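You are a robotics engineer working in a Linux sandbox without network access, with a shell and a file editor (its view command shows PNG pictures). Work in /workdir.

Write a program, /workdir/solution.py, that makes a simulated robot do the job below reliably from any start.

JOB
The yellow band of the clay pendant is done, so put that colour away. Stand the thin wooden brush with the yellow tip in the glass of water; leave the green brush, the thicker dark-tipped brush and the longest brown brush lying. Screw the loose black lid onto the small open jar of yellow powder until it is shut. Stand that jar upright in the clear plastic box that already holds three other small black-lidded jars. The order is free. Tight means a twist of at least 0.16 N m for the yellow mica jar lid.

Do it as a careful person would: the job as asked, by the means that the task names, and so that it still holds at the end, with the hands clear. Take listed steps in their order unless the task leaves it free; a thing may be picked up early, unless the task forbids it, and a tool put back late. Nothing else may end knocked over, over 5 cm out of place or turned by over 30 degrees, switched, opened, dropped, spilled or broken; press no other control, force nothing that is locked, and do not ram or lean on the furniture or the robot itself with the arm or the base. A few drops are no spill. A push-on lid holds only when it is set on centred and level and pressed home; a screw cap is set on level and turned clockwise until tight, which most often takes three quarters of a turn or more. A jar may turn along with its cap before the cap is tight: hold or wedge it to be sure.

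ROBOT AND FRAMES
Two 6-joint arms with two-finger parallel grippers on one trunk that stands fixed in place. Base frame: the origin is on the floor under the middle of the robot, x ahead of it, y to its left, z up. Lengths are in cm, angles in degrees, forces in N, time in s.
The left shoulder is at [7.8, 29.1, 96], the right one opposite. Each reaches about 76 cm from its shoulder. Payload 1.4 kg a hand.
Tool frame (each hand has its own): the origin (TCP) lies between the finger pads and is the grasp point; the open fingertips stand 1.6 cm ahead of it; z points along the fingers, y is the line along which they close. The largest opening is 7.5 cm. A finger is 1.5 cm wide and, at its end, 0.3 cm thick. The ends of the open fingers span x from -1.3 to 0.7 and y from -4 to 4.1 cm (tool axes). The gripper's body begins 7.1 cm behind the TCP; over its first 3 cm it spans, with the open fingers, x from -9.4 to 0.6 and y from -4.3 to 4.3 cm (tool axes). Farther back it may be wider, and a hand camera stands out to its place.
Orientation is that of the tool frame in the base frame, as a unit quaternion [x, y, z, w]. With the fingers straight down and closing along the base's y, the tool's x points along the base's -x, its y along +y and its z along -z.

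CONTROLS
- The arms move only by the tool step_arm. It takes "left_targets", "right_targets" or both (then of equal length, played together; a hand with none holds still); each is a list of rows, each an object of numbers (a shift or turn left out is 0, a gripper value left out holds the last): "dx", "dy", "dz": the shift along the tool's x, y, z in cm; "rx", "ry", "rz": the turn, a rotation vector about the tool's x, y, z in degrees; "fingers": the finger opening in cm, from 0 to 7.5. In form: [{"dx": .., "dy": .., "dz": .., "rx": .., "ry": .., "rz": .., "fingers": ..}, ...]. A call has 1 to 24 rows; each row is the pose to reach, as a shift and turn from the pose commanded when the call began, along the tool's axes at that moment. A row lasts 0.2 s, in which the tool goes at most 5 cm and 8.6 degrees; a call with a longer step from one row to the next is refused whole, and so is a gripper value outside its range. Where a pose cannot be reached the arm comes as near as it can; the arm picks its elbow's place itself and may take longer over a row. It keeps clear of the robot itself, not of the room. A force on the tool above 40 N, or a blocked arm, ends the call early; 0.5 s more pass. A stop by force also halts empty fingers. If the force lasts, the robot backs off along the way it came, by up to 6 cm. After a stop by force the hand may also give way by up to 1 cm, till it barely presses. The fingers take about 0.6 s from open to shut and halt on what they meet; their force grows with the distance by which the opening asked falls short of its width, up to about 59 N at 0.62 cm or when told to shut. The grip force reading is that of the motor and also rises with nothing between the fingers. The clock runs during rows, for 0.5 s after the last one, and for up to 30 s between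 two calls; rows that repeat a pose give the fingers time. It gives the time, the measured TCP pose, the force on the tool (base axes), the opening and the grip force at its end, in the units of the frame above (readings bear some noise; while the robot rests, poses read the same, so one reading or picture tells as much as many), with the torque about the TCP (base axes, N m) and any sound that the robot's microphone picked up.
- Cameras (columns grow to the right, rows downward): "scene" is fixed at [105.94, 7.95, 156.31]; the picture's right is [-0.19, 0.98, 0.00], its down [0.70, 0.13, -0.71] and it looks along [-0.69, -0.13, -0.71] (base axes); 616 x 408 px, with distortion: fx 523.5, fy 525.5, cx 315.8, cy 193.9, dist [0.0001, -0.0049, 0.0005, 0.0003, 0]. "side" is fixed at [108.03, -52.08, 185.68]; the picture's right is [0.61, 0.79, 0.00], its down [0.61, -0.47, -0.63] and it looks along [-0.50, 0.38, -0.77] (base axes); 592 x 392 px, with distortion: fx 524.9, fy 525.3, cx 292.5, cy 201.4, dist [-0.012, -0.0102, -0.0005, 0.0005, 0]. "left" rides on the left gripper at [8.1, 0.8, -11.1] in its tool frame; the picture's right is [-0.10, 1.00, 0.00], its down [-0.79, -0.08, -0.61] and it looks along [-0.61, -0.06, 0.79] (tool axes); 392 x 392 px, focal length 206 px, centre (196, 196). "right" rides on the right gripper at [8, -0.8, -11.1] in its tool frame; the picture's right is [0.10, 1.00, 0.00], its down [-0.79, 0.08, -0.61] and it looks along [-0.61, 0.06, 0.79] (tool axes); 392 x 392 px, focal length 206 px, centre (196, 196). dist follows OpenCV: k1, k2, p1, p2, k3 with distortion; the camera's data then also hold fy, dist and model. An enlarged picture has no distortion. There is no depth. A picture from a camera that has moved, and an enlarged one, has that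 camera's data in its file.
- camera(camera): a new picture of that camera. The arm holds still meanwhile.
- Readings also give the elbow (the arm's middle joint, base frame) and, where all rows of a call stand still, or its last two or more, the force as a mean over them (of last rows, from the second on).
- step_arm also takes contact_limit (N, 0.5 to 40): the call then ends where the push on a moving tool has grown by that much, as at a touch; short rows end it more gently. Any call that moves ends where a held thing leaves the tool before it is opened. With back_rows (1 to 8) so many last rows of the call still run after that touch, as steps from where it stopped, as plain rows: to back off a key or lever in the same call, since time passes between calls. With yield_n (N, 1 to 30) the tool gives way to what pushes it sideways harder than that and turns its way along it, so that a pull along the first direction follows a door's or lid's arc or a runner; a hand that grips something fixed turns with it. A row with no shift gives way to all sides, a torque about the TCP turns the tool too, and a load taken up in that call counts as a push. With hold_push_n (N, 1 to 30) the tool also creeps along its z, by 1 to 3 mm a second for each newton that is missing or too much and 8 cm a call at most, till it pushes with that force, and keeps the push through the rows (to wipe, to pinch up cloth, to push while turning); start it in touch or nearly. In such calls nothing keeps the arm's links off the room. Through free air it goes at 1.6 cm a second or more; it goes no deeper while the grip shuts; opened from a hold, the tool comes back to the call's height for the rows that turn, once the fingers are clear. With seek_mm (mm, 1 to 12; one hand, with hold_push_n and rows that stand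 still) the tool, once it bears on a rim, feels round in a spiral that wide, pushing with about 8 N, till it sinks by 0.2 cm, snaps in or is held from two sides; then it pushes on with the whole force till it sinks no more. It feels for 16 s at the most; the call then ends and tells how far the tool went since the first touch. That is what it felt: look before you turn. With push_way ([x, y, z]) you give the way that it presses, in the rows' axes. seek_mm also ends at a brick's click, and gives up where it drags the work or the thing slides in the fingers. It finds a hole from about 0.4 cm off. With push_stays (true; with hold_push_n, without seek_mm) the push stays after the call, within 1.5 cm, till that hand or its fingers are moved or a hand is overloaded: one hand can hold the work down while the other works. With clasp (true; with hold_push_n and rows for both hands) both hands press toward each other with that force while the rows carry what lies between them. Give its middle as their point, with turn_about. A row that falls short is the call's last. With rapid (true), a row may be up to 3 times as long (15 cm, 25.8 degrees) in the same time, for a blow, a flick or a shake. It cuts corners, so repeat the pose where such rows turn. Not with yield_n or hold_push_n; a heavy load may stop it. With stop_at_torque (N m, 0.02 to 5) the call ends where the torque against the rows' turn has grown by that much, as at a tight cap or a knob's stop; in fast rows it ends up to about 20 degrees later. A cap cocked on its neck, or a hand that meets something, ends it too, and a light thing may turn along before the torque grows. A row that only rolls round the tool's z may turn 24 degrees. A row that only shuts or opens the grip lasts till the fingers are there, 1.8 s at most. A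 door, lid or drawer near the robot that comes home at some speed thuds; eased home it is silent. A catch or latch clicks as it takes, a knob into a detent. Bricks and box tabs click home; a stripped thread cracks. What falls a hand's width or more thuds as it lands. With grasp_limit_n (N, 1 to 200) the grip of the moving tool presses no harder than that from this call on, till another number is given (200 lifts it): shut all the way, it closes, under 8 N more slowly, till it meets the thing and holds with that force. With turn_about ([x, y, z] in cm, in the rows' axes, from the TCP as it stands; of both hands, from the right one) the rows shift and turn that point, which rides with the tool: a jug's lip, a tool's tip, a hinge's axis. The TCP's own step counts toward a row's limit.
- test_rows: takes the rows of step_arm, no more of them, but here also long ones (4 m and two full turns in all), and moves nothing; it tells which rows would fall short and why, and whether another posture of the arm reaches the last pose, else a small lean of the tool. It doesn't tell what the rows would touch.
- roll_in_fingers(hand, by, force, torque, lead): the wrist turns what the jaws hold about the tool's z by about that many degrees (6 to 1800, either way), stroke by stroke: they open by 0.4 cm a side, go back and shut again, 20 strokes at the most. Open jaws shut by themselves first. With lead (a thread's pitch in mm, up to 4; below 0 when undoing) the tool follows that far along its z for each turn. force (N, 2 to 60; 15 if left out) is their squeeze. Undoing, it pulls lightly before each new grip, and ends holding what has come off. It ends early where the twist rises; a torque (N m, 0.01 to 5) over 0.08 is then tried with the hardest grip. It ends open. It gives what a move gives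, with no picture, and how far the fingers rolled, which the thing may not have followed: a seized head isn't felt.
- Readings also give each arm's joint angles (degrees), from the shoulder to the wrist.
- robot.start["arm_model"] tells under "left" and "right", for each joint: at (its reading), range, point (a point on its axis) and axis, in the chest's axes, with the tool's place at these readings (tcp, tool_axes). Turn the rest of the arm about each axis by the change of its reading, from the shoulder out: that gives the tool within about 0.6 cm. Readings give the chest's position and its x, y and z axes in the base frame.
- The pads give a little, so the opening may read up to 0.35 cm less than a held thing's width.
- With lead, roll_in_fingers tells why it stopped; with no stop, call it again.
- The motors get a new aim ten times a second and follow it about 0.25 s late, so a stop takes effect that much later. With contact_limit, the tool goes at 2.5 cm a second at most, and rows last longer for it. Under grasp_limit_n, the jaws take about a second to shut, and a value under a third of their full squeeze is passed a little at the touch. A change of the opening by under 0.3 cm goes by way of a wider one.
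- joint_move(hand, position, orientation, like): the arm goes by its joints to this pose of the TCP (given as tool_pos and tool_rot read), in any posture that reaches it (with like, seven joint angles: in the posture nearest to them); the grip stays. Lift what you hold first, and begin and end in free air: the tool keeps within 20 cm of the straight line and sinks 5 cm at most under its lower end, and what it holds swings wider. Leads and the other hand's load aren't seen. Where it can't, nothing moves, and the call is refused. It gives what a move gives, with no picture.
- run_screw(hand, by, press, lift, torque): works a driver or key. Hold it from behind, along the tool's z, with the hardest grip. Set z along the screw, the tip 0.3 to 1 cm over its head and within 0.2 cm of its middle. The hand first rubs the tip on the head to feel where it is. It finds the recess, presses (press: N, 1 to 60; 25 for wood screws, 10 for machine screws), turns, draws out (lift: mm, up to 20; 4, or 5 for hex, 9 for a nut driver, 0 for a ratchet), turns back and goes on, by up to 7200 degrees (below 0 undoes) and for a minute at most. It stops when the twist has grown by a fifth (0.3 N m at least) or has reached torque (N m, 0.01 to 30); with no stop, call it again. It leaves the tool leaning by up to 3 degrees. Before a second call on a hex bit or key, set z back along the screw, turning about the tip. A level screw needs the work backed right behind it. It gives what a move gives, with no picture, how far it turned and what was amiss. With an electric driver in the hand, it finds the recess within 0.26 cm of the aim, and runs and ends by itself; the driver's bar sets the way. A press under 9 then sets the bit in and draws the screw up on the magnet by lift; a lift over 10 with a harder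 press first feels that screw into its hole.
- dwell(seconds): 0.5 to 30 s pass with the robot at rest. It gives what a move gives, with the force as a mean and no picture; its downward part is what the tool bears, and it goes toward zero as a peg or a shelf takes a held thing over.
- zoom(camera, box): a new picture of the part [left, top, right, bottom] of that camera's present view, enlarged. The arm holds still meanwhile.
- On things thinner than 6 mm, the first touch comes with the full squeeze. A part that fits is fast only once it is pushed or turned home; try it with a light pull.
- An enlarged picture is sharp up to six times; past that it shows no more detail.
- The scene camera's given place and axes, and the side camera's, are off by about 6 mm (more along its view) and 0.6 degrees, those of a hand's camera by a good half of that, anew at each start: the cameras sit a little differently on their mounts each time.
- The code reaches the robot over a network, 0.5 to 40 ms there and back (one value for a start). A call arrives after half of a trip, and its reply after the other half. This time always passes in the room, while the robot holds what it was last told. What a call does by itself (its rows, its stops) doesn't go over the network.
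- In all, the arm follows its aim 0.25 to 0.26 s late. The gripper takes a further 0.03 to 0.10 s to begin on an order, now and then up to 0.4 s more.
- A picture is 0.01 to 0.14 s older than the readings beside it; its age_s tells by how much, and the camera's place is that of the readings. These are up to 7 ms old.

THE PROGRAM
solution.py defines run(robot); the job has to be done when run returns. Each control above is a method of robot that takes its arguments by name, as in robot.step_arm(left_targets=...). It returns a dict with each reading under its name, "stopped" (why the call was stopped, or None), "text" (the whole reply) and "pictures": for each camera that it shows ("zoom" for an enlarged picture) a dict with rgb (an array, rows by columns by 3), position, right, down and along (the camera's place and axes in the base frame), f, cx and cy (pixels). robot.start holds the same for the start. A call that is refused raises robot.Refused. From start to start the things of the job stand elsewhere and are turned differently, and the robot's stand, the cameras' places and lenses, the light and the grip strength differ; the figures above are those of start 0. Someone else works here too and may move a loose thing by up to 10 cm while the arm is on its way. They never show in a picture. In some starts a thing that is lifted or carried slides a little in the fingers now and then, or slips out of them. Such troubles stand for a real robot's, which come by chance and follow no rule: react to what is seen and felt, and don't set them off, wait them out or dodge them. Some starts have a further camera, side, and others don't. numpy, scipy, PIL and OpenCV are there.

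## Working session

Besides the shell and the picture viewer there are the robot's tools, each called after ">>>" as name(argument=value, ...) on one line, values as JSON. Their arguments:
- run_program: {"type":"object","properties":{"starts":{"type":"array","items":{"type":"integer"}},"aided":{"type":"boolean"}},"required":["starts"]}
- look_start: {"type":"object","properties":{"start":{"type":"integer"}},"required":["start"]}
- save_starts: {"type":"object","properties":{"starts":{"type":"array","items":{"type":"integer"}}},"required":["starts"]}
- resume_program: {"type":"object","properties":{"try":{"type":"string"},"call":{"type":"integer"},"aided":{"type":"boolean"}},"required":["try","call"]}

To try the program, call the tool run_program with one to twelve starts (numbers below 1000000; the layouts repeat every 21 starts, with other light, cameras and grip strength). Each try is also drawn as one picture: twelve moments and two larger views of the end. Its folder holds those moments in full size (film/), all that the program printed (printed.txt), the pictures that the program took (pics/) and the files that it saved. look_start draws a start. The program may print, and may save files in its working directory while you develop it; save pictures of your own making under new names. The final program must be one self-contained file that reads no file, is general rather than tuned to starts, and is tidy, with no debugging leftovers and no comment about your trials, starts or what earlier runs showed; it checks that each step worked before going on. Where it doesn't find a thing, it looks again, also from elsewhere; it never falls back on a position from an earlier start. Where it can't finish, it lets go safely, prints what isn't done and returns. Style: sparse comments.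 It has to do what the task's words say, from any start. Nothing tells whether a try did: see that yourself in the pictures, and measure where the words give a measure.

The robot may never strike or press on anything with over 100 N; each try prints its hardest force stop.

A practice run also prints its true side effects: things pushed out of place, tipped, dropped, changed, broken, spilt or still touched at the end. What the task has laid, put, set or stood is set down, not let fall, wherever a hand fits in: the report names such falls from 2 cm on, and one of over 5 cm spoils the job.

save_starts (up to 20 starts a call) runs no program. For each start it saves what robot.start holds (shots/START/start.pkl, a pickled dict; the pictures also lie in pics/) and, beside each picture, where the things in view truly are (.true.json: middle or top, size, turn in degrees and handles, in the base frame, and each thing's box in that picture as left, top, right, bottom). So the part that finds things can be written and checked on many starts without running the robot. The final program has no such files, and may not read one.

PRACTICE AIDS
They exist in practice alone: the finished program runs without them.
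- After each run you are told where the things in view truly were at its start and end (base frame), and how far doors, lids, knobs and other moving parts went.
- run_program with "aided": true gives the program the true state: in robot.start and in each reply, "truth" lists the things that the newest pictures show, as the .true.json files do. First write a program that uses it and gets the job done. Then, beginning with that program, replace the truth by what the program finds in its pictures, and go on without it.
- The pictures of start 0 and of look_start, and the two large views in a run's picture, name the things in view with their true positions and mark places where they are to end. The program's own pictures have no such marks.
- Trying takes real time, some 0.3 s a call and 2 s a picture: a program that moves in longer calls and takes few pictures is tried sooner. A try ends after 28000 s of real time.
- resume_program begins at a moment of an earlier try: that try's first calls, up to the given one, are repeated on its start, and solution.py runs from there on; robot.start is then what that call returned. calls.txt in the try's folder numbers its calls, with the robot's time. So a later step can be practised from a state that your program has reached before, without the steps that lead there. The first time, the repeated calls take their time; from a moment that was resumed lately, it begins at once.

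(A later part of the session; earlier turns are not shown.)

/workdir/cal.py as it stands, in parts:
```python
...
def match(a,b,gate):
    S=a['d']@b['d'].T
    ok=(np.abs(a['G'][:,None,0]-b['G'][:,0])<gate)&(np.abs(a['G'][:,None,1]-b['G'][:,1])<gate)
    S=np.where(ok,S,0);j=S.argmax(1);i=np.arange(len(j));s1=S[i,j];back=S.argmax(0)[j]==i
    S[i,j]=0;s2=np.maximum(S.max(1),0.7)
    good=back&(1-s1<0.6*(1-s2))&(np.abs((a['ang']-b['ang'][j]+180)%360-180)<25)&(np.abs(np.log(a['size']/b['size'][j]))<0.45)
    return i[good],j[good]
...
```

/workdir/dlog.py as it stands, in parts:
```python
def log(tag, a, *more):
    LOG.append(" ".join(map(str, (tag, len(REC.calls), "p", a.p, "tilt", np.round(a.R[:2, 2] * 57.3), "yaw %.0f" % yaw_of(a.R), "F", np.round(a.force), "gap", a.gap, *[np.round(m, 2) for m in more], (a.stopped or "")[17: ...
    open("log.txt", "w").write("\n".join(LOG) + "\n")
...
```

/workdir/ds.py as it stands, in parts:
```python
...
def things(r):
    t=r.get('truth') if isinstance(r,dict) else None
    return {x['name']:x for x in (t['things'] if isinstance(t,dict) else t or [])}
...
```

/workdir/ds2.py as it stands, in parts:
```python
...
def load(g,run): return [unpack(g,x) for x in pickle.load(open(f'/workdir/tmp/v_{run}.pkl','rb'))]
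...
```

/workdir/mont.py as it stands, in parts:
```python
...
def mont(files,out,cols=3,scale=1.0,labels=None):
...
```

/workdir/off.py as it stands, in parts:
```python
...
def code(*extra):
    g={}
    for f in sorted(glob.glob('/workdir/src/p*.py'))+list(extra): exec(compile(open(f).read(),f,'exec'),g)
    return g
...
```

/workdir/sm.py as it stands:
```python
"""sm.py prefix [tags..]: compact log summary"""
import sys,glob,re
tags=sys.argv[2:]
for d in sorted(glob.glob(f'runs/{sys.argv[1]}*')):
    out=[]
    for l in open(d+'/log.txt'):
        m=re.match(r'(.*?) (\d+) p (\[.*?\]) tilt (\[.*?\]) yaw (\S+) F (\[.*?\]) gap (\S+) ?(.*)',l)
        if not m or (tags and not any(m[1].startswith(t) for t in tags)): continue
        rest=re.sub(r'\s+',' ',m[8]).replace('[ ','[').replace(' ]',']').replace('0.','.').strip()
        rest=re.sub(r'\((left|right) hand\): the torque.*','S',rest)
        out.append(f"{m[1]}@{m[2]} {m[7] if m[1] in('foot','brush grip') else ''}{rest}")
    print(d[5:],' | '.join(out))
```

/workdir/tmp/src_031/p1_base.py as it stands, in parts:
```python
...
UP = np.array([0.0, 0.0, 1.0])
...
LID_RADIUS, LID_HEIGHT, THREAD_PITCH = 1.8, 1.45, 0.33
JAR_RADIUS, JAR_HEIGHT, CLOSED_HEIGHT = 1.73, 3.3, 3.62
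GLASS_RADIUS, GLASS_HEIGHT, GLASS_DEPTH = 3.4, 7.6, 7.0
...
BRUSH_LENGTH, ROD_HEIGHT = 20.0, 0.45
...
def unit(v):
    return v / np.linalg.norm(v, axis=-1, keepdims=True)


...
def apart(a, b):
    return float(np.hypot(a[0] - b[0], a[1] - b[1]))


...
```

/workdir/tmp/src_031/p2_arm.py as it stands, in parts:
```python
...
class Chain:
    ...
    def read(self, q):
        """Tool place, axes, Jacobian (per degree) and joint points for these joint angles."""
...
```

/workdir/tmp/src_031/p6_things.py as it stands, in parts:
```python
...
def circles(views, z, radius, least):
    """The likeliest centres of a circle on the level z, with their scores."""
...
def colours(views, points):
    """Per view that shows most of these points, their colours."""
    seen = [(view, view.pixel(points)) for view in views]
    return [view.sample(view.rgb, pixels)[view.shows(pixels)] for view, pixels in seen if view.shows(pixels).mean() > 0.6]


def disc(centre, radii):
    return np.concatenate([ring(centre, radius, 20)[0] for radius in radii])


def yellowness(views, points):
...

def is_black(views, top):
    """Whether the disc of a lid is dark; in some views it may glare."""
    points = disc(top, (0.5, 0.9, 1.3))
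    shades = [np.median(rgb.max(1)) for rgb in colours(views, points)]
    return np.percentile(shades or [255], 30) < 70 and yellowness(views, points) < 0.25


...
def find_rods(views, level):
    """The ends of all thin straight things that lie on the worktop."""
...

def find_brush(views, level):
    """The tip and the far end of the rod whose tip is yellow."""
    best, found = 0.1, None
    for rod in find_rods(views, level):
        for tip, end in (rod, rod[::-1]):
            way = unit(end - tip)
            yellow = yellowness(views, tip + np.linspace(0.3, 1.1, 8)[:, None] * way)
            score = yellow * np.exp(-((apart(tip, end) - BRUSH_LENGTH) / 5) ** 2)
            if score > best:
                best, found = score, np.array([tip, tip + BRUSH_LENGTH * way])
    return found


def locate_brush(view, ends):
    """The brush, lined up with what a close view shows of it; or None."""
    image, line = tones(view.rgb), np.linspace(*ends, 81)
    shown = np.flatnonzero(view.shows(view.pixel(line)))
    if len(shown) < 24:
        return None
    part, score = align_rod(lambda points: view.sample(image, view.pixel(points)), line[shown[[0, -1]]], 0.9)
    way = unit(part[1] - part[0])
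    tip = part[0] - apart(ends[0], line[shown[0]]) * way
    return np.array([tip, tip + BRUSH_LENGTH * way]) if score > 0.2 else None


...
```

```bash
cd /workdir && python3 sm.py 031 survey | cut -c1-330; grep -v '^calls' runs/031*/printed.txt; sed -n '/^in hand 104/,/^berth/p' runs/031_start208/log.txt | cut -c1-170; sed -n '/^berth/,$p' runs/031_start210/log.txt | cut -c1-200
```

```text
031_start200 survey@60 79.9 [39.38 -1.62 87.6] [46. 1.62 83.25] [42.88 4.12 81.45] [36.04 11.65 8.35] [63.83 -2.17 83.5]
031_start201 survey@53 8.12 [34.38 -1.75 87.82] [41. 1.5 83.47] [37.88 4. 81.67] [31.14 11.4 8.57] [58.5 -2.5 83.72]
031_start202 survey@56 8.05 [39.5 -1.75 87.75] [46.12 1.62 83.4] [43. 4.12 81.6] [36.18 11.5 8.5] [64.17 -2.5 83.65]
031_start203 survey@64 79.84 [34.5 -1.88 87.54] [41.25 1.5 83.19] [38. 4. 81.39] [31.28 11.55 8.29] [58.5 -2.83 83.44]
031_start204 survey@53 79.98 [39.38 -1.62 87.68] [46.12 1.62 83.33] [42.88 4.12 81.53] [36.19 11.55 8.43] [63.83 -2.5 83.58]
031_start205 survey@53 79.93 [39.5 -1.75 87.63] [46.12 1.5 83.28] [43. 4.12 81.48] [36.19 11.5 8.38] [63.83 -2.5 83.53]
031_start206 survey@53 79.66 [39.5 -1.62 87.36] [46.12 1.75 83.01] [43. 4.25 81.21] [36.16 11.75 8.11] [64.17 -2.17 83.26]
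031_start207 survey@56 79.92 [39.5 -1.88 87.62] [46.25 1.5 83.27] [43.12 4.12 81.47] [36.3 11.51 8.37] [63.83 -2.5 83.52]
031_start208 survey@63 79.97 [39.38 -2.12 87.67] [46.12 1.38 83.32] [43. 3.88 81.52] [36.13 11.3 8.42] [63.83 -2.83 83.57]
031_start209 survey@60 79.94 [39.5 -2. 87.64] [46.25 1.5 83.29] [43.12 4. 81.49] [36.25 11.45 8.39] [64.17 -2.83 83.54]
031_start210 survey@56 79.83 [39.62 3. 87.53] [46.25 15.5 83.18] [43.12 9. 81.38] -1 [64.17 -15.5 83.43] | survey@204 79.79 [39.62 3.12 87.49] [67.38 -13. 83.51] -1 -1 [64.5 -15.5 83.39] | survey@247 79.78 [39.62 3. 87.48] [67.5 -12.88 83.5] -1 -1 [64.5 -15.5 83.38] | survey@290 79.98 [39.5 3. 87.68] [67.38 -13. 83.7] -1 [36.21 
031_start211 survey@53 8.08 [34.38 -1.62 87.78] [41. 1.62 83.43] [37.88 4.25 81.63] [31.16 11.6 8.53] [58.83 -2.17 83.68]
in hand 104 p [43.98 19.95 99.07] tilt [  6. -32.] yaw 70 F [-2.  0. -1.] gap 3.42 [0.02 0.01 0.  ] 
foot 112 p [44.48 17.75 96.03] tilt [-10.  56.] yaw 100 F [-4. -3.  1.] gap 3.39 
turn 114 p [44.07 19.72 99.15] tilt [  6. -33.] yaw -31 F [6. 1. 2.] gap 3.42 90.02 
foot 121 p [44.35 17.72 95.99] tilt [-10.  56.] yaw 100 F [2. 1. 0.] gap 3.39 
turn 123 p [43.83 19.71 98.96] tilt [  6. -33.] yaw -30 F [-5. -1. -4.] gap 3.42 89.6 
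foot 129 p [44.34 17.71 95.84] tilt [-10.  56.] yaw 100 F [4. 4. 1.] gap 3.36 
turn 131 p [43.93 19.82 99.1 ] tilt [  6. -32.] yaw -29 F [5. 1. 2.] gap 3.42 88.26 
foot 136 p [44.47 17.73 96.03] tilt [-9. 57.] yaw 99 F [-1. -1. -0.] gap 3.39 
turn 137 p [44.07 19.79 99.08] tilt [  5. -33.] yaw 67 F [-0. -0.  0.] gap 3.42 3.42 (left hand): the torque grew by the amount 
foot 143 p [44.43 17.73 95.95] tilt [-10.  56.] yaw 100 F [0. 1. 0.] gap 3.36 
turn 144 p [43.95 19.87 98.84] tilt [  6. -32.] yaw 70 F [2. 1. 0.] gap 3.42 0.64 (left hand): the torque grew by the amount 
berth 148 p [ 25.84 -30.02 100.34] tilt [1. 0.] yaw -0 F [4. 2. 3.] gap 5.97 40 
berth 121 p [ 26.12 -30.   100.  ] tilt [1. 0.] yaw -0 F [2. 1. 1.] gap 5.99 40 
in hand 127 p [46.75 16.02 87.15] tilt [ 1. -0.] yaw -120 F [ 1.  0. -0.] gap 3.42 [ 0.03  0.   -0.04] 
set down 129 p [46.54 16.12 84.18] tilt [ 0. -0.] yaw -120 F [ 3. -1.  5.] gap 3.42 [-0.09  0.01  0.07] 
stands 133 p [46.45 16.12 86.92] tilt [-0.  0.] yaw -120 F [-0.  1. -3.] gap 4.62 [-0.04 -0.02  0.13] 
approach jar 138 p [46.86 16.54 85.95] tilt [33. 19.] yaw 30 F [-5. -6. -0.] gap 4.59 0.16 
box likeness 150 p [ 67.34 -12.89  86.63] tilt [38.  7.] yaw 10 F [5. 1. 1.] gap 3.39 0.86 
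approach box 150 p [ 67.34 -12.89  86.63] tilt [38.  7.] yaw 10 F [5. 1. 1.] gap 3.39 0.0 
in hand 151 p [ 67.34 -12.89  86.63] tilt [38.  7.] yaw 10 F [5. 1. 1.] gap 3.39 [-0.13 -0.04  0.14] 
set down 154 p [ 67.39 -12.89  82.86] tilt [38.  7.] yaw 10 F [-1.  0.  2.] gap 3.39 [0.06 0.04 0.03] 
stands 158 p [ 67.31 -12.89  85.13] tilt [38.  7.] yaw 10 F [-6. -2. -2.] gap 4.59 [0.13 0.17 0.11] 
survey 204 p [25.92 30.09 99.73] tilt [3. 0.] yaw -0 F [-5.  2. -3.] gap 4.62 79.79 [39.62  3.12 87.49] [ 67.38 -13.    83.51] -1 -1 [ 64.5  -15.5   83.39] 
survey 247 p [25.88 30.08 99.74] tilt [3. 0.] yaw -0 F [-3.  2. -1.] gap 4.62 79.78 [39.62  3.   87.48] [ 67.5  -12.88  83.5 ] -1 -1 [ 64.5  -15.5   83.38] 
survey 290 p [25.78 30.14 99.68] tilt [3. 0.] yaw 0 F [-3.  2. -3.] gap 4.62 79.98 [39.5   3.   87.68] [ 67.38 -13.    83.7 ] -1 [36.21 16.3  80.43] [ 64.17 -15.83  83.58] 
approach brush 293 p [36.37 13.72 84.58] tilt [  1. -19.] yaw -88 F [0. 0. 2.] gap 1.9 0.24 
brush down 296 p [36.18 13.76 81.57] tilt [  1. -19.] yaw -87 F [0. 0. 3.] gap 1.9 
brush grip 297 p [36.1  13.73 81.58] tilt [  1. -19.] yaw -87 F [-0.  0.  2.] gap 0.39 
approach glass 305 p [ 42.3    0.7  101.07] tilt [ 43. -36.] yaw -40 F [-1.  1.  2.] gap 0.39 0.33 
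in glass 307 p [42.55  0.41 92.45] tilt [ 43. -37.] yaw -40 F [-1.  0.  2.] gap 0.39 
```

```bash
cd /workdir && (for s in 200 201 202 203 204 205; do python3 ds2.py 031_start$s; done > tmp/a.txt 2>&1 &  for s in 206 207 208 209 210 211; do python3 ds2.py 031_start$s; done > tmp/b.txt 2>&1; wait); cat tmp/a.txt tmp/b.txt; python3 - <<'E'
import pickle,glob,collections
c=collections.Counter()
for f in sorted(glob.glob('runs/03[01]_*/rec.pkl')):
    d=pickle.load(open(f,'rb'))
    for k,(n,kw,r) in enumerate(d['calls']):
        if isinstance(r,tuple): print(f,k,r);continue
        for l in r['text'].split('\n'):
            h=l.split(':')[0]
            if h.startswith(('left_','right_','chest','time_s')): continue
            c[l[:60] if not any(ch.isdigit() for ch in l) else h[:40]]+=1
print(c.most_common(40))
E
```

```text
031_start200 42
031_start201 42
031_start202 42
031_start203 42
031_start204 42
031_start205 46
031_start206 46
031_start207 42
031_start208 44
031_start209 46
031_start210 84
031_start211 42
[("left joints allow a turn about the tool'", 1825), ('right joints allow a turn about the tool', 1262), ('taken', 333), ('2.00 times; it has an f, cx and cy of it', 220), ('3.35 times; it has an f, cx and cy of it', 33), ('4.05 times; it has an f, cx and cy of it', 26), ('5.94 times; it has an f, cx and cy of it', 25), ('stopped in row 3 (left hand)', 25), ('4.28 times; it has an f, cx and cy of it', 24), ('5.45 times; it has an f, cx and cy of it', 21), ('6.03 times; it has an f, cx and cy of it', 18), ('3.24 times; it has an f, cx and cy of it', 17), ('4.00 times; it has an f, cx and cy of it', 16), ('4.31 times; it has an f, cx and cy of it', 15), ('4.34 times; it has an f, cx and cy of it', 15), ('4.08 times; it has an f, cx and cy of it', 15), ('stopped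 in row 4 (left hand)', 14), ('2.95 times; it has an f, cx and cy of it', 14), ('4.13 times; it has an f, cx and cy of it', 14), ('2.88 times; it has an f, cx and cy of it', 13), ('3.62 times; it has an f, cx and cy of it', 12), ('3.34 times; it has an f, cx and cy of it', 12), ('3.44 times; it has an f, cx and cy of it', 11), ('2.97 times; it has an f, cx and cy of it', 11), ('3.38 times; it has an f, cx and cy of it', 10), ('3.56 times; it has an f, cx and cy of it', 10), ('2.80 times; it has an f, cx and cy of it', 10), ('4.27 times; it has an f, cx and cy of it', 10), ('4.25 times; it has an f, cx and cy of it', 9), ('3.50 times; it has an f, cx and cy of it', 9), ('3.04 times; it has an f, cx and cy of it', 9), ('2.81 times; it has an f, cx and cy of it', 9), ('3.92 times; it has an f, cx and cy of it', 9), ('3.60 times; it has an f, cx and cy of it', 8), ('4.26 times; it has an f, cx and cy of it', 8), ('3.09 times; it has an f, cx and cy of it', 8), ('3.53 times; it has an f, cx and cy of it', 8), ('3.36 times; it has an f, cx and cy of it', 8), ('2.99 times; it has an f, cx and cy of it', 7), ('4.45 times; it has an f, cx and cy of it', 7)]
```

```bash
cd /workdir && cat > sv.py <<'E'
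"""surveys(g): yields (name, views, level, truth) of all cached surveys"""
import ds,ds2,glob,os
def surveys(g,only=None,later=True):
    for r in ds.RUNS:
        if only and not any(r.endswith(o) for o in only): continue
        v,l,t,_=ds.load(g,r);yield r,v,l,t
    for f in sorted(glob.glob('/workdir/tmp/v_0[3-9]*.pkl')):
        r=os.path.basename(f)[2:-4]
        if only and not any(r.endswith(o) for o in only): continue
        V=ds2.load(g,r);n=0
        for k,x in enumerate(V):
            if x.arm is None and 'survey' in x.by[:2] and k+12<len(V):
                v=V[k:k+12];t={}
                for x in v: t={**x.truth,**t}
                yield r+"'"*n,v,V[k+12].level,t
                n+=1
                if not later: break
def layout(r):
    import numpy as np
    k=int(r.strip("'").split('start')[1])%21
    return np.array([0,0,0.]) if k in(0,3) else np.array([-5,-5,0.]) if k in (1,4,6,8,10,12,14) else np.array([0,-5,0.])
E
cat > t20.py <<'E'
import off,sv,numpy as np,cv2,mont,sys
g=off.code();ims=[];lab=[]
for r,views,level,t in sv.surveys(g,sys.argv[1:]):
    tip0=np.array([35.85,26.5,0])+sv.layout(r);out=[]
    for rod in g['find_rods'](views,level):
        for tip,end in (rod,rod[::-1]):
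            way=g['unit'](end-tip);y=g['yellowness'](views,tip+np.linspace(.3,1.1,8)[:,None]*way)
            if g['apart'](tip,tip0)<4: out.insert(0,f"T{(tip-tip0)[1]:+.1f} L{g['apart'](tip,end):.1f} y{y:.2f} |")
            elif y>0.02: out.append(f"L{g['apart'](tip,end):.0f} y{y:.2f}")
    print(r,*out)
    if sys.argv[1:]:
        grid=g['Grid'](20,(30,44,0,32));ims.append(np.uint8(g['merged'](views,level+.45,grid)));lab.append(r)
if ims: mont.mont(ims,'tmp/m.png',2,1.0,lab)
E
python3 t20.py; python3 t20.py 210 209 208 >/dev/null; python3 - <<'E'
import pickle
d=pickle.load(open('/workdir/runs/031_start200/rec.pkl','rb'));print(d['calls'][100][2]['text']);print(list(d['calls'][100][2]))
E
```

```text
026_start0 T-3.3 L17.4 y0.00 | T+2.9 L22.9 y0.00 | T-0.1 L20.1 y0.25 | L19 y0.13
027_start1 T-3.2 L17.0 y0.00 | T+2.9 L22.7 y0.00 | T-0.0 L20.0 y0.50 |
027_start2 T-3.3 L17.7 y0.00 | T+2.9 L22.8 y0.00 | T-0.0 L20.0 y0.61 |
027_start3 T+2.7 L22.6 y0.00 | T-3.5 L17.3 y0.00 | T-0.1 L20.0 y0.17 |
027_start4 T-3.2 L17.6 y0.00 | T+2.9 L22.8 y0.00 | T-0.0 L20.0 y0.71 |
027_start5 T+2.7 L22.6 y0.00 | T-3.4 L17.5 y0.00 | T-0.2 L20.0 y0.55 |
027_start6 T-3.2 L17.2 y0.00 | T+3.0 L22.8 y0.00 | T+0.0 L20.0 y0.59 | L28 y0.06
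027_start7 T+2.7 L22.6 y0.00 | T-3.3 L17.2 y0.00 | T-0.1 L20.0 y0.53 |
027_start9 T-3.2 L17.4 y0.00 | T+3.1 L23.0 y0.00 | T+0.0 L20.1 y0.66 |
030_start10 T-3.4 L16.9 y0.00 | T+2.7 L22.9 y0.00 | T-0.1 L20.1 y0.70 |
030_start11 T+2.7 L22.6 y0.00 | T-3.3 L17.6 y0.00 | T-0.1 L20.0 y0.62 |
030_start12 T+2.9 L22.6 y0.00 | T+0.1 L20.0 y0.71 | T-3.2 L17.1 y0.00 |
030_start13 T+3.0 L22.8 y0.00 | T-3.2 L17.6 y0.00 | T+0.1 L20.1 y0.38 |
030_start14 T-3.3 L17.2 y0.00 | T+2.8 L23.0 y0.00 | T-0.1 L20.0 y0.57 |
030_start16 T+2.7 L22.6 y0.00 | T-3.3 L17.5 y0.00 | T-0.1 L20.0 y0.38 |
030_start17 T+2.9 L22.7 y0.00 | T-3.2 L17.4 y0.00 | T+0.1 L20.1 y0.46 |
030_start21 T+2.8 L22.8 y0.00 | T-3.3 L18.4 y0.00 | T-0.1 L20.1 y0.52 |
031_start200 T+2.8 L22.7 y0.00 | T-3.2 L17.4 y0.00 | T+0.1 L20.2 y0.65 |
031_start201 T+2.7 L22.6 y0.00 | T-3.4 L17.0 y0.00 | T-0.1 L19.9 y0.64 |
031_start202 T+2.7 L22.8 y0.00 | T-3.2 L17.6 y0.00 | T-0.0 L20.0 y0.48 |
031_start203 T-3.2 L16.4 y0.00 | T+3.0 L23.0 y0.00 | T+0.0 L20.0 y0.52 | L28 y0.10
031_start204 T-3.2 L17.5 y0.00 | T+2.9 L22.6 y0.00 | T+0.0 L20.0 y0.72 |
031_start205 T+2.9 L22.8 y0.00 | T-3.3 L17.2 y0.00 | T-0.0 L20.0 y0.28 |
031_start206 T+3.0 L22.8 y0.00 | T-3.0 L17.4 y0.00 | T+0.2 L20.2 y0.50 |
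031_start207 T-2.1 L14.7 y0.00 | T+2.8 L22.8 y0.00 | T-3.2 L17.6 y0.00 | T-0.0 L20.0 y0.44 |
031_start208 T-3.5 L18.7 y0.00 | T+2.6 L22.6 y0.00 | T-0.2 L20.0 y0.66 |
031_start209 T-1.4 L25.3 y0.00 | T-3.3 L17.5 y0.00 | T+2.8 L22.7 y0.00 | T-0.1 L20.1 y0.81 |
031_start210 T+3.1 L23.4 y0.00 | T-3.2 L18.0 y0.00 | T+0.0 L20.2 y0.09 |
031_start210' T-3.4 L15.8 y0.00 | T+3.2 L23.2 y0.00 | T-3.1 L17.4 y0.00 | T+0.1 L20.2 y0.04 |
031_start210'' T-3.2 L17.2 y0.00 | T+3.1 L23.2 y0.00 | T+0.0 L20.2 y0.00 |
031_start210''' T+2.7 L22.9 y0.00 | T-3.4 L17.8 y0.00 | T-0.2 L20.0 y0.12 |
031_start211 T+3.1 L22.8 y0.00 | T-3.1 L17.2 y0.00 | T+0.1 L20.0 y0.53 |
time_s: 138.2
left_tool_pos: [43.83, 19.99, 99.34]
left_tool_rot: [-0.524, 0.797, -0.285, -0.096]
left_force: [-2.8, 0.1, -0.5]
left_mean force: [-2.29, 0.02, -0.07]
left_wrist_torque: [-0.04, 0.03, -0.02]
left_finger_gap: 3.4
left_grip_force: 51.3
left_joint angles: [-4.1, 20.8, 0.0, 88.4, 63.5, 55.7, 64.8]
left_elbow: [17.3, 30.8, 120.7]
right_tool_pos: [43.91, 18.03, 96.81]
right_tool_rot: [0.547, -0.439, -0.533, -0.473]
right_force: [-0.9, -1.8, 0.2]
right_mean force: [-2.31, -2.62, 0.83]
right_wrist_torque: [0.03, -0.06, 0.05]
right_finger_gap: 3.4
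right_grip_force: 53.0
right_joint angles: [37.9, 49.3, 0.0, 84.2, -45.3, 28.2, -1.3]
right_elbow: [23.4, -16.5, 113.2]
right joints allow a turn about the tool's z of: [110.0, -110.0]
chest position: [0.01, -0.0, 96.01]
chest axes: [[1.0, 0.0, 0.0], [0.0, 1.0, 0.0], [0.0, 0.0, 1.0]]
['stopped', 'text', 'time_s', 'left_tool_pos', 'left_tool_rot', 'left_force', 'left_mean force', 'left_wrist_torque', 'left_finger_gap', 'left_grip_force', 'left_joint angles', 'left_elbow', 'right_tool_pos', 'right_tool_rot', 'right_force', 'right_mean force', 'right_wrist_torque', 'right_finger_gap', 'right_grip_force', 'right_joint angles', 'right_elbow', "right joints allow a turn about the tool's z of", 'chest position', 'chest axes', 'pictures']
```

View /workdir/tmp/m.png

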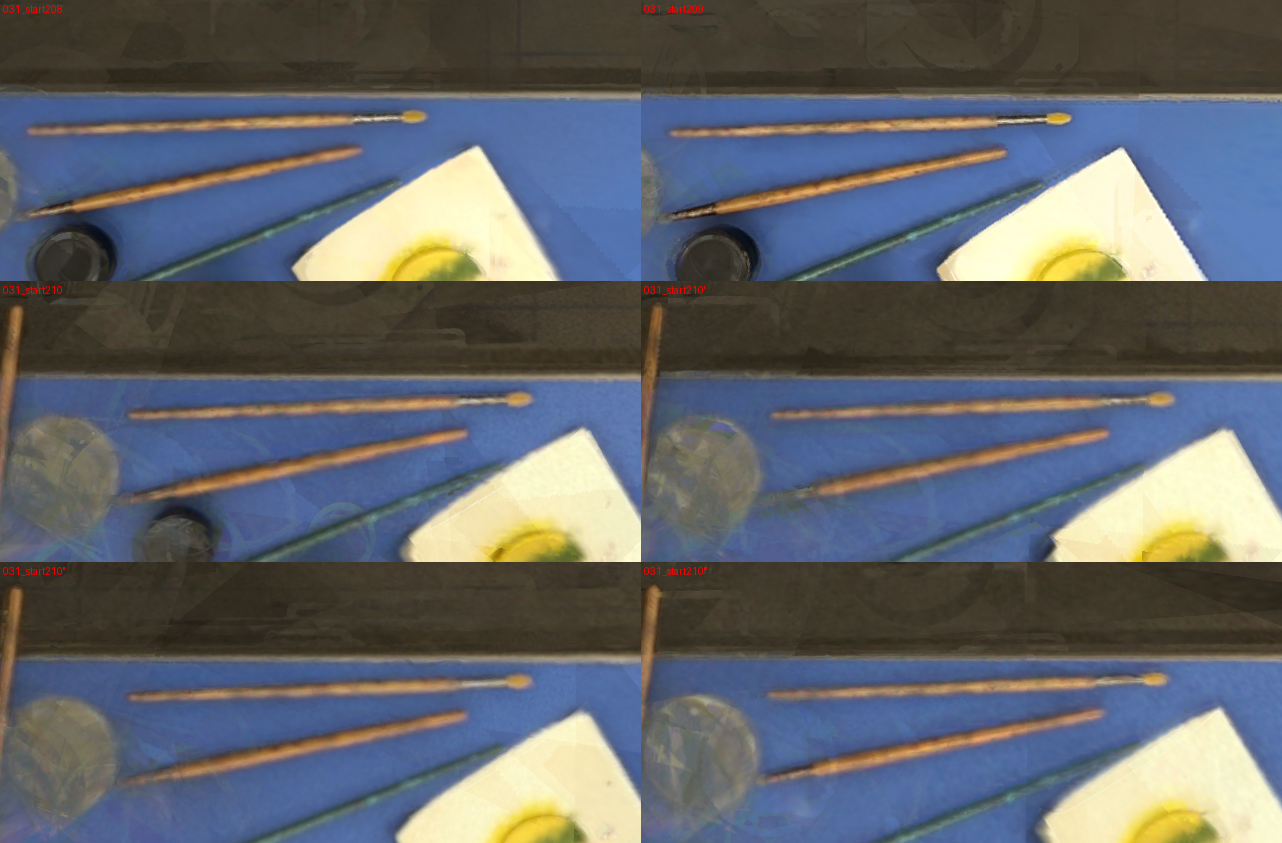

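```bash
cd /workdir && cat > t20.py <<'E'
import off,sv,numpy as np,cv2,mont,sys,pickle,os
g=off.code();ims=[];lab=[]
def chroma(views,pts):
    out=[]
    for rgb in g['colours'](views,pts):
        r,gg,b=np.float32(rgb).mean(0)+6
        out.append((min(r,gg)-b)/max(r,gg,b))
    return np.array(out or [0])
for r,views,level,t in sv.surveys(g,sys.argv[1:]):
    tip0=np.array([35.85,26.5,0])+sv.layout(r);out=[];T=''
    for rod in g['find_rods'](views,level):
        for tip,end in (rod,rod[::-1]):
            way=g['unit'](end-tip);L=g['apart'](tip,end)
            a,b=(np.percentile(chroma(views,tip+np.linspace(*s,8)[:,None]*way),70) for s in((.3,1.1),(1.8,3.2)))
            if g['apart'](tip,tip0)<1: T=f"T L{L:.1f} {a:.2f}-{b:.2f}={a-b:.2f} |"
            elif a-b>0.1 and a>.1: out.append(f"L{L:.0f} {a:.2f}-{b:.2f}")
    print(r,T,*out)
E
python3 t20.py
```

```text
026_start0 T L20.1 0.52-0.17=0.35 | L15 0.25-0.05 L19 0.37-0.19
027_start1 T L20.0 0.52-0.17=0.34 | L23 0.13--0.24 L19 0.28-0.08
027_start2 T L20.0 0.54-0.16=0.38 |
027_start3 T L20.0 0.47-0.16=0.32 | L30 0.29-0.07
027_start4 T L20.0 0.56-0.20=0.36 | L29 0.34-0.14 L23 0.19-0.05 L13 0.27--0.43 L13 0.17-0.03
027_start5 T L20.0 0.54-0.11=0.42 | L28 0.17-0.03
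027_start6 T L20.0 0.54-0.16=0.38 | L28 0.32-0.09 L23 0.18-0.01
027_start7 T L20.0 0.54-0.12=0.42 | L28 0.25-0.06
027_start9 T L20.1 0.56-0.14=0.42 | L28 0.22-0.07
030_start10 T L20.1 0.56-0.18=0.38 | L23 0.10--0.22 L28 0.27-0.13
030_start11 T L20.0 0.54-0.17=0.37 |
030_start12 T L20.0 0.55-0.17=0.38 | L18 0.28-0.10
030_start13 T L20.1 0.50-0.13=0.38 | L28 0.30-0.08
030_start14 T L20.0 0.55-0.16=0.39 | L28 0.29-0.11
030_start16 T L20.0 0.50-0.10=0.40 | L30 0.31-0.06
030_start17 T L20.1 0.54-0.14=0.40 | L28 0.24-0.07
030_start21 T L20.1 0.54-0.16=0.38 | L28 0.21-0.08
031_start200 T L20.2 0.55-0.15=0.40 | L28 0.30-0.09 L9 0.16--0.01
031_start201 T L19.9 0.59-0.15=0.45 | L20 0.25-0.11
031_start202 T L20.0 0.51-0.17=0.34 |
031_start203 T L20.0 0.54-0.20=0.35 | L28 0.36-0.12 L23 0.18--0.03
031_start204 T L20.0 0.56-0.14=0.42 | L28 0.24-0.09
031_start205 T L20.0 0.47-0.13=0.34 | L28 0.25-0.05
031_start206 T L20.2 0.51-0.16=0.35 | L28 0.26-0.08
031_start207 T L20.0 0.49-0.18=0.31 | L29 0.30-0.07
031_start208 T L20.0 0.55-0.12=0.43 | L28 0.30-0.07
031_start209 T L20.1 0.57-0.15=0.42 | L28 0.23-0.06
031_start210 T L20.2 0.46-0.11=0.35 | L15 0.26-0.06
031_start210' T L20.2 0.45-0.14=0.32 | L15 0.19-0.04
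031_start210'' T L20.2 0.38-0.11=0.27 | L28 0.19-0.07
031_start210''' T L20.0 0.42-0.12=0.30 | L28 0.21-0.05
031_start211 T L20.0 0.53-0.17=0.37 | L23 0.18-0.01 L18 0.26-0.05
```

```bash
cd /workdir && python3 - <<'E'
p='src/p6_things.py';s=open(p).read()
old=s[s.index("def find_brush"):s.index("def locate_brush")]
new='''def find_brush(views, level):
    """The tip and the far end of the rod that has yellow bristles ahead of a grey ferrule."""
    best, found = 0.18, None
    for rod in find_rods(views, level):
        for tip, end in (rod, rod[::-1]):
            way = unit(end - tip)
            bristles, ferrule = (warmth(views, tip + np.linspace(*part, 8)[:, None] * way) for part in ((0.3, 1.1), (1.8, 3.2)))
            score = (bristles - max(ferrule, 0.15)) * np.exp(-((apart(tip, end) - BRUSH_LENGTH) / 5) ** 2)
            if score > best:
                best, found = score, np.array([tip, tip + BRUSH_LENGTH * way])
    return found


'''
s=s.replace(old,new)
s=s.replace('''def is_black(views, top):''','''def warmth(views, points):
    """How far the colour at these points leans from blue or grey toward yellow, in the sharper views."""
    means = [np.float32(rgb).mean(0) + 6 for rgb in colours(views, points)]
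    return np.percentile([(rgb[:2].min() - rgb[2]) / rgb.max() for rgb in means] or [0], 70)


def is_black(views, top):''')
open(p,'w').write(s)
E
cat > t21.py <<'E'
import off,sv,numpy as np,cv2,mont,sys,pickle,os
g=off.code();globals().update(g)
for r,views,level,t in sv.surveys(g,sys.argv[1:]):
    o=sv.layout(r);out=[]
    def rep(name,c,true,f):
        T=[(s,p) for s,p in c if apart(p,true+o)<1];F=[(s,p) for s,p in c if apart(p,true+o)>=1]
        out.append(f"{name} T"+''.join(f"{s:.2f}{f(p)}" for s,p in T)+" F"+' '.join(f"{s:.2f}{f(p)}" for s,p in F[:2]))
    def shade(p): return '/%d'%np.percentile([np.median(rgb.max(1)) for rgb in colours(views,disc(p,(.5,.9,1.3)))] or [255],30)
    rep('lid',[(s,p) for s,p in circles(views,level+.1+LID_HEIGHT,LID_RADIUS,.2) if is_black(views,p) or apart(p,o+[43,9,0])<1],np.array([43,9,0]),shade)
    Y=lambda p:'/%.2f,%.2f'%(yellowness(views,disc(p-.3*UP,(1.2,1.5))),warmth(views,disc(p-.6*UP,(.5,1))))
    rep('jar',circles(views,level+.05+JAR_HEIGHT,1.5,.2),np.array([46.1,15.5,0]),Y)
    rep('glass',circles(views,level+.1+GLASS_HEIGHT,GLASS_RADIUS-.1,.1),np.array([39.5,3.2,0]),lambda p:'')
    b=find_brush(views,level);out.append('brush %.2f'%(-1 if b is None else apart(b[0],o+[35.85,26.5,0])))
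    print(r[2:],' | '.join(out))
E
python3 t21.py
```

```text
6_start0 lid T0.56/49 F0.27/41 0.26/60 | jar T0.75/0.41,0.58 F0.61/0.00,0.18 0.55/0.00,0.15 | glass T0.45 F0.21 0.20 | brush 0.23
7_start1 lid T0.64/32 F0.33/42 0.33/36 | jar T0.78/0.43,0.59 F0.66/0.00,0.20 0.62/0.00,0.21 | glass T0.45 F0.25 0.21 | brush 0.01
7_start2 lid T0.66/42 F0.32/38 0.25/65 | jar T0.75/0.46,0.59 F0.60/0.00,0.21 0.57/0.00,0.20 | glass T0.43 F0.17 0.17 | brush 0.22
7_start3 lid T0.60/37 F0.38/39 0.32/38 | jar T0.74/0.49,0.56 F0.63/0.00,0.22 0.62/0.00,0.18 | glass T0.46 F0.20 0.18 | brush 0.06
7_start4 lid T0.58/40 F0.30/29 0.28/29 | jar T0.78/0.41,0.57 F0.65/0.00,0.21 0.59/0.00,0.21 | glass T0.45 F0.21 0.15 | brush 0.00
7_start5 lid T0.61/40 F0.39/40 0.26/57 | jar T0.72/0.50,0.59 F0.61/0.00,0.18 0.57/0.00,0.18 | glass T0.44 F0.18 0.18 | brush 0.20
7_start6 lid T0.66/38 F0.34/38 0.26/28 | jar T0.77/0.50,0.56 F0.61/0.00,0.19 0.60/0.00,0.22 | glass T0.47 F0.18 0.16 | brush 0.27
7_start7 lid T0.58/37 F0.26/35 0.25/31 | jar T0.75/0.34,0.57 F0.65/0.00,0.19 0.63/0.00,0.20 | glass T0.48 F0.21 0.20 | brush 0.16
7_start9 lid T0.64/40 F0.29/38 0.26/53 | jar T0.74/0.61,0.58 F0.54/0.00,0.18 0.50/0.00,0.20 | glass T0.49 F0.18 0.18 | brush 0.05
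0_start10 lid T0.62/42 F0.29/69 0.26/32 | jar T0.75/0.28,0.54 F0.63/0.00,0.17 0.60/0.00,0.21 | glass T0.46 F0.20 0.18 | brush 0.14
0_start11 lid T0.60/45 F0.27/32 0.27/35 | jar T0.73/0.32,0.57 F0.61/0.00,0.19 0.59/0.00,0.18 | glass T0.47 F0.20 0.19 | brush 0.21
0_start12 lid T0.61/31 F0.32/35 | jar T0.76/0.47,0.58 F0.66/0.00,0.20 0.63/0.00,0.19 | glass T0.39 F0.21 0.18 | brush 0.19
0_start13 lid T0.60/44 F0.30/43 | jar T0.75/0.41,0.57 F0.62/0.00,0.21 0.59/0.00,0.18 | glass T0.49 F0.20 0.18 | brush 0.13
0_start14 lid T0.63/31 F0.32/33 0.27/43 | jar T0.78/0.52,0.58 F0.66/0.00,0.19 0.63/0.00,0.19 | glass T0.49 F0.21 0.20 | brush 0.10
0_start16 lid T0.60/41 F0.29/40 | jar T0.73/0.33,0.54 F0.56/0.00,0.17 0.55/0.00,0.19 | glass T0.46 F0.20 0.18 | brush 0.14
0_start17 lid T0.62/39 F0.34/37 0.31/69 | jar T0.73/0.46,0.57 F0.61/0.00,0.18 0.55/0.00,0.20 | glass T0.47 F0.22 0.21 | brush 0.19
0_start21 lid T0.54/41 F0.30/52 0.29/34 | jar T0.71/0.40,0.57 F0.58/0.00,0.17 0.57/0.00,0.19 | glass T0.42 F0.19 0.19 | brush 0.12
1_start200 lid T0.61/40 F0.30/56 0.27/29 | jar T0.76/0.40,0.58 F0.59/0.00,0.19 0.59/0.00,0.21 | glass T0.46 F0.23 0.21 | brush 0.31
1_start201 lid T0.61/34 F0.31/34 | jar T0.76/0.52,0.57 F0.62/0.00,0.19 0.61/0.00,0.20 | glass T0.46 F0.18 0.16 | brush 0.12
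1_start202 lid T0.61/38 F0.31/39 | jar T0.74/0.40,0.57 F0.61/0.00,0.21 0.57/0.00,0.18 | glass T0.48 F0.19 0.19 | brush 0.07
1_start203 lid T0.63/33 F0.40/68 0.30/36 | jar T0.78/0.39,0.57 F0.64/0.00,0.23 0.60/0.00,0.23 | glass T0.49 F0.23 0.21 | brush 0.13
1_start204 lid T0.60/39 F0.34/37 0.25/39 | jar T0.71/0.36,0.57 F0.57/0.00,0.18 0.55/0.00,0.23 | glass T0.49 F0.16 0.15 | brush 0.05
1_start205 lid T0.60/43 F0.35/42 0.30/46 | jar T0.72/0.36,0.57 F0.62/0.00,0.19 0.57/0.00,0.17 | glass T0.42 F0.16 0.16 | brush 0.07
1_start206 lid T0.64/46 F0.41/45 0.28/38 | jar T0.73/0.50,0.57 F0.53/0.00,0.19 0.47/0.00,0.19 | glass T0.46 F0.19 0.19 | brush 0.26
1_start207 lid T0.60/39 F0.27/38 0.25/32 | jar T0.74/0.39,0.57 F0.63/0.00,0.22 0.61/0.00,0.20 | glass T0.51 F0.19 0.17 | brush 0.07
1_start208 lid T0.61/41 F0.35/41 0.27/31 | jar T0.76/0.35,0.58 F0.64/0.00,0.19 0.63/0.00,0.18 | glass T0.48 F0.21 0.19 | brush 0.23
1_start209 lid T0.63/45 F0.27/39 0.27/34 | jar T0.76/0.35,0.57 F0.59/0.00,0.19 0.58/0.00,0.16 | glass T0.51 F0.21 0.20 | brush 0.05
1_start210 lid T0.51/46 F0.28/49 0.27/43 | jar T0.73/0.37,0.57 F0.55/0.00,0.18 0.52/0.00,0.19 | glass T0.41 F0.21 0.20 | brush 0.06
1_start210' lid T F0.33/21 0.28/43 | jar T F0.51/0.00,0.18 0.50/0.00,0.17 | glass T0.42 F0.19 0.18 | brush 0.09
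1_start210'' lid T F0.34/29 0.32/42 | jar T F0.51/0.00,0.17 0.48/0.00,0.17 | glass T0.41 F0.20 0.17 | brush 0.06
1_start210''' lid T F0.34/38 0.27/33 | jar T F0.54/0.00,0.18 0.52/0.00,0.16 | glass T0.45 F0.18 0.17 | brush 0.22
1_start211 lid T0.60/31 F0.30/50 0.27/27 | jar T0.74/0.37,0.56 F0.61/0.00,0.17 0.60/0.00,0.19 | glass T0.41 F0.22 0.22 | brush 0.11
```

```bash
cd /workdir && cat > t22.py <<'E'
import pickle,sys,glob,re,numpy as np
np.set_printoptions(suppress=True,linewidth=220,precision=2)
from ds import things
for d in sorted(glob.glob(f'runs/{sys.argv[1]}*')):
    calls=pickle.load(open(d+'/rec.pkl','rb'))['calls'];print(d)
    for l in open(d+'/log.txt'):
        m=re.match(r'(twist|seated) (\d+) p .* yaw (\S+) F (\[.*?\]) gap \S+ (\S+) (\[.*?\])',l)
        if m:
            t=things(calls[int(m[2])-1][2]);a,b=t['yellow mica jar lid'],t['yellow mica jar']
            print('  ',m[1][0],m[2],'sunk',m[5],'meas',m[6],'true',np.array(a['centre'])-b['centre'],'jar',b['centre'][:2],'yaw',a['yaw'],b['yaw'],'tilt',a.get('tilt'),b.get('tilt'),'F',m[4])
E
python3 t22.py 030
```

```text
runs/030_start10
   t 74 sunk 0.15 meas [ 0.14 -0.19] true [ 0.1 -0.1  2.4] jar [41.1, 10.6] yaw -170.0 161.0 tilt 0 0 F [-4.  4.  3.]
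   t 75 sunk 0.07 meas [-0.03 -0.16] true [ 0.1 -0.1  2.4] jar [40.9, 10.6] yaw 176.0 156.0 tilt 1 2 F [ 4. -4.  3.]
   t 76 sunk 0.08 meas [-0.11  0.05] true [0.  0.  2.3] jar [40.9, 10.7] yaw 161.0 152.0 tilt 0 5 F [ 4. -3.  2.]
   t 77 sunk 0.09 meas [-0.1   0.01] true [ 0.  -0.1  2.4] jar [40.9, 10.7] yaw 145.0 149.0 tilt 0 3 F [ 8. -6.  1.]
   t 78 sunk 0.13 meas [-0.22  0.16] true [0.  0.  2.3] jar [40.8, 10.9] yaw 131.0 139.0 tilt 1 5 F [ 3. -2.  2.]
   t 79 sunk 0.65 meas [0.32 0.03] true [ 0.  -0.1  1.8] jar [41.4, 10.8] yaw 115.0 123.0 tilt 1 1 F [ 4. -3.  0.]
   s 80 sunk 1.04 meas [ 0.34 -0.02] true [-0.1  0.   1.5] jar [41.5, 10.6] yaw 100.0 110.0 tilt 2 2 F [ 1. -2.  2.]
runs/030_start11
   t 75 sunk 0.61 meas [-0.05 -0.01] true [0.  0.  1.8] jar [46.0, 10.5] yaw 177.0 161.0 tilt 1 0 F [ 4. -1.  1.]
   t 76 sunk 0.96 meas [ 0.27 -0.05] true [0.  0.  1.5] jar [46.4, 10.7] yaw 162.0 148.0 tilt 0 0 F [ 6. -2.  0.]
   s 77 sunk 0.95 meas [ 0.2  -0.22] true [0.  0.  1.5] jar [46.4, 10.4] yaw 147.0 133.0 tilt 1 1 F [ 3. -1.  2.]
runs/030_start12
   t 72 sunk 0.83 meas [ 0.   -0.02] true [0.  0.  1.7] jar [41.1, 10.6] yaw -40.0 161.0 tilt 0 0 F [ 0. -1.  2.]
   s 73 sunk 1.05 meas [-0.06 -0.19] true [0.  0.  1.5] jar [40.9, 10.2] yaw -55.0 146.0 tilt 1 1 F [-5.  1.  3.]
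runs/030_start13
   t 76 sunk 0.05 meas [ 0.12 -0.16] true [ 0.  -0.2  2.4] jar [46.1, 10.6] yaw 179.0 161.0 tilt 0 0 F [ 5. -4. -0.]
   t 77 sunk 0.07 meas [-0.11  0.  ] true [ 0.  -0.1  2.3] jar [45.9, 10.7] yaw 164.0 156.0 tilt 0 4 F [-3.  2.  0.]
   t 78 sunk 0.0 meas [-0.1   0.01] true [ 0.1 -0.1  2.3] jar [45.8, 10.8] yaw 149.0 147.0 tilt 0 5 F [ 5. -3.  2.]
   t 79 sunk 0.01 meas [-0.24  0.02] true [ 0.  -0.2  2.3] jar [45.7, 10.9] yaw 135.0 139.0 tilt 0 5 F [ 1. -1.  1.]
   t 80 sunk -0.01 meas [-0.21  0.24] true [ 0.  -0.1  2.2] jar [45.7, 11.1] yaw 120.0 130.0 tilt 1 8 F [ 4. -1.  1.]
   t 81 sunk -0.01 meas [0.56 0.1 ] true [0.4 0.  2.1] jar [46.2, 10.9] yaw 105.0 126.0 tilt 1 16 F [ 4. -2. -0.]
   s 82 sunk 0.36 meas [ 0.11 -0.05] true [ 0.  -0.2  2. ] jar [46.0, 10.8] yaw 89.0 123.0 tilt 1 5 F [ 4. -3. -1.]
   t 95 sunk -0.01 meas [-0.03 -0.03] true [0.1 0.2 2.3] jar [45.9, 10.9] yaw -41.0 123.0 tilt 1 1 F [-1.  1.  5.]
   t 96 sunk 0.73 meas [-0.18  0.06] true [0.  0.  1.5] jar [45.7, 11.0] yaw -56.0 118.0 tilt 1 1 F [-3.  1.  0.]
   s 97 sunk 0.83 meas [-0.32 -0.1 ] true [0.  0.  1.5] jar [45.6, 11.0] yaw -71.0 105.0 tilt 1 1 F [-6.  2.  2.]
runs/030_start14
   t 73 sunk 0.24 meas [-0.02  0.01] true [0.  0.2 2.4] jar [41.1, 10.5] yaw 178.0 161.0 tilt 1 0 F [-2.  2.  3.]
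   t 74 sunk 0.16 meas [ 0.18 -0.18] true [0.2 0.1 2.4] jar [41.1, 10.5] yaw 164.0 159.0 tilt 1 0 F [ 3. -2.  2.]
   t 75 sunk 0.12 meas [ 0.25 -0.21] true [0.3 0.  2.4] jar [41.1, 10.6] yaw 148.0 158.0 tilt 1 0 F [ 4. -3.  2.]
   t 76 sunk 0.11 meas [ 0.11 -0.05] true [0.2 0.2 2.4] jar [41.0, 10.6] yaw 133.0 156.0 tilt 2 1 F [ 5. -3.  2.]
   t 77 sunk 0.13 meas [ 0.   -0.07] true [0.1 0.3 2.4] jar [41.0, 10.5] yaw 118.0 153.0 tilt 2 1 F [ 5. -3.  2.]
   t 78 sunk 0.14 meas [ 0.06 -0.05] true [0.3 0.3 2.4] jar [40.9, 10.5] yaw 104.0 151.0 tilt 2 1 F [ 4. -2.  2.]
   s 79 sunk 0.17 meas [-0.    0.01] true [0.2 0.2 2.4] jar [40.9, 10.5] yaw 88.0 149.0 tilt 2 2 F [-2. -1.  1.]
   t 86 sunk 0.28 meas [ 0.03 -0.01] true [-0.1 -0.1  2.3] jar [40.9, 10.5] yaw 168.0 149.0 tilt 1 0 F [ 1. -0.  4.]
   t 87 sunk 0.24 meas [0.1  0.18] true [0.  0.  2.2] jar [41.0, 10.8] yaw 154.0 138.0 tilt 1 5 F [ 4. -2.  2.]
   t 88 sunk 0.75 meas [0.08 0.05] true [ 0.1 -0.1  1.8] jar [40.9, 10.7] yaw 139.0 134.0 tilt 1 0 F [ 5. -2. -0.]
   s 89 sunk 1.08 meas [ 0.1  -0.12] true [-0.1  0.   1.5] jar [41.1, 10.5] yaw 124.0 120.0 tilt 1 1 F [ 4. -2. -1.]
runs/030_start16
   t 70 sunk 0.79 meas [0.02 0.04] true [0.  0.  1.8] jar [46.1, 10.5] yaw -41.0 161.0 tilt 1 0 F [ 2. -0.  2.]
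   s 71 sunk 1.05 meas [-0.04 -0.18] true [-0.1  0.1  1.5] jar [46.0, 10.1] yaw -56.0 147.0 tilt 2 1 F [-7.  2.  2.]
runs/030_start17
   t 80 sunk 0.57 meas [ 0.02 -0.03] true [0.  0.1 2. ] jar [46.1, 10.5] yaw -40.0 161.0 tilt 2 0 F [-0.  1.  2.]
   t 81 sunk 1.01 meas [-0.02  0.09] true [0.1 0.  1.5] jar [45.9, 10.5] yaw -55.0 148.0 tilt 2 2 F [-1.  0.  0.]
   s 82 sunk 1.04 meas [-0.1   0.04] true [0.  0.  1.5] jar [46.0, 10.7] yaw -70.0 133.0 tilt 1 1 F [-5.  3.  1.]
runs/030_start21
   t 74 sunk 0.79 meas [-0.15  0.06] true [-0.1  0.1  1.7] jar [46.0, 15.5] yaw -20.0 160.0 tilt 1 0 F [ 1. -0.  0.]
   s 75 sunk 1.01 meas [0.04 0.12] true [0.  0.  1.5] jar [46.0, 15.7] yaw -35.0 146.0 tilt 0 0 F [-6.  2.  2.]
```

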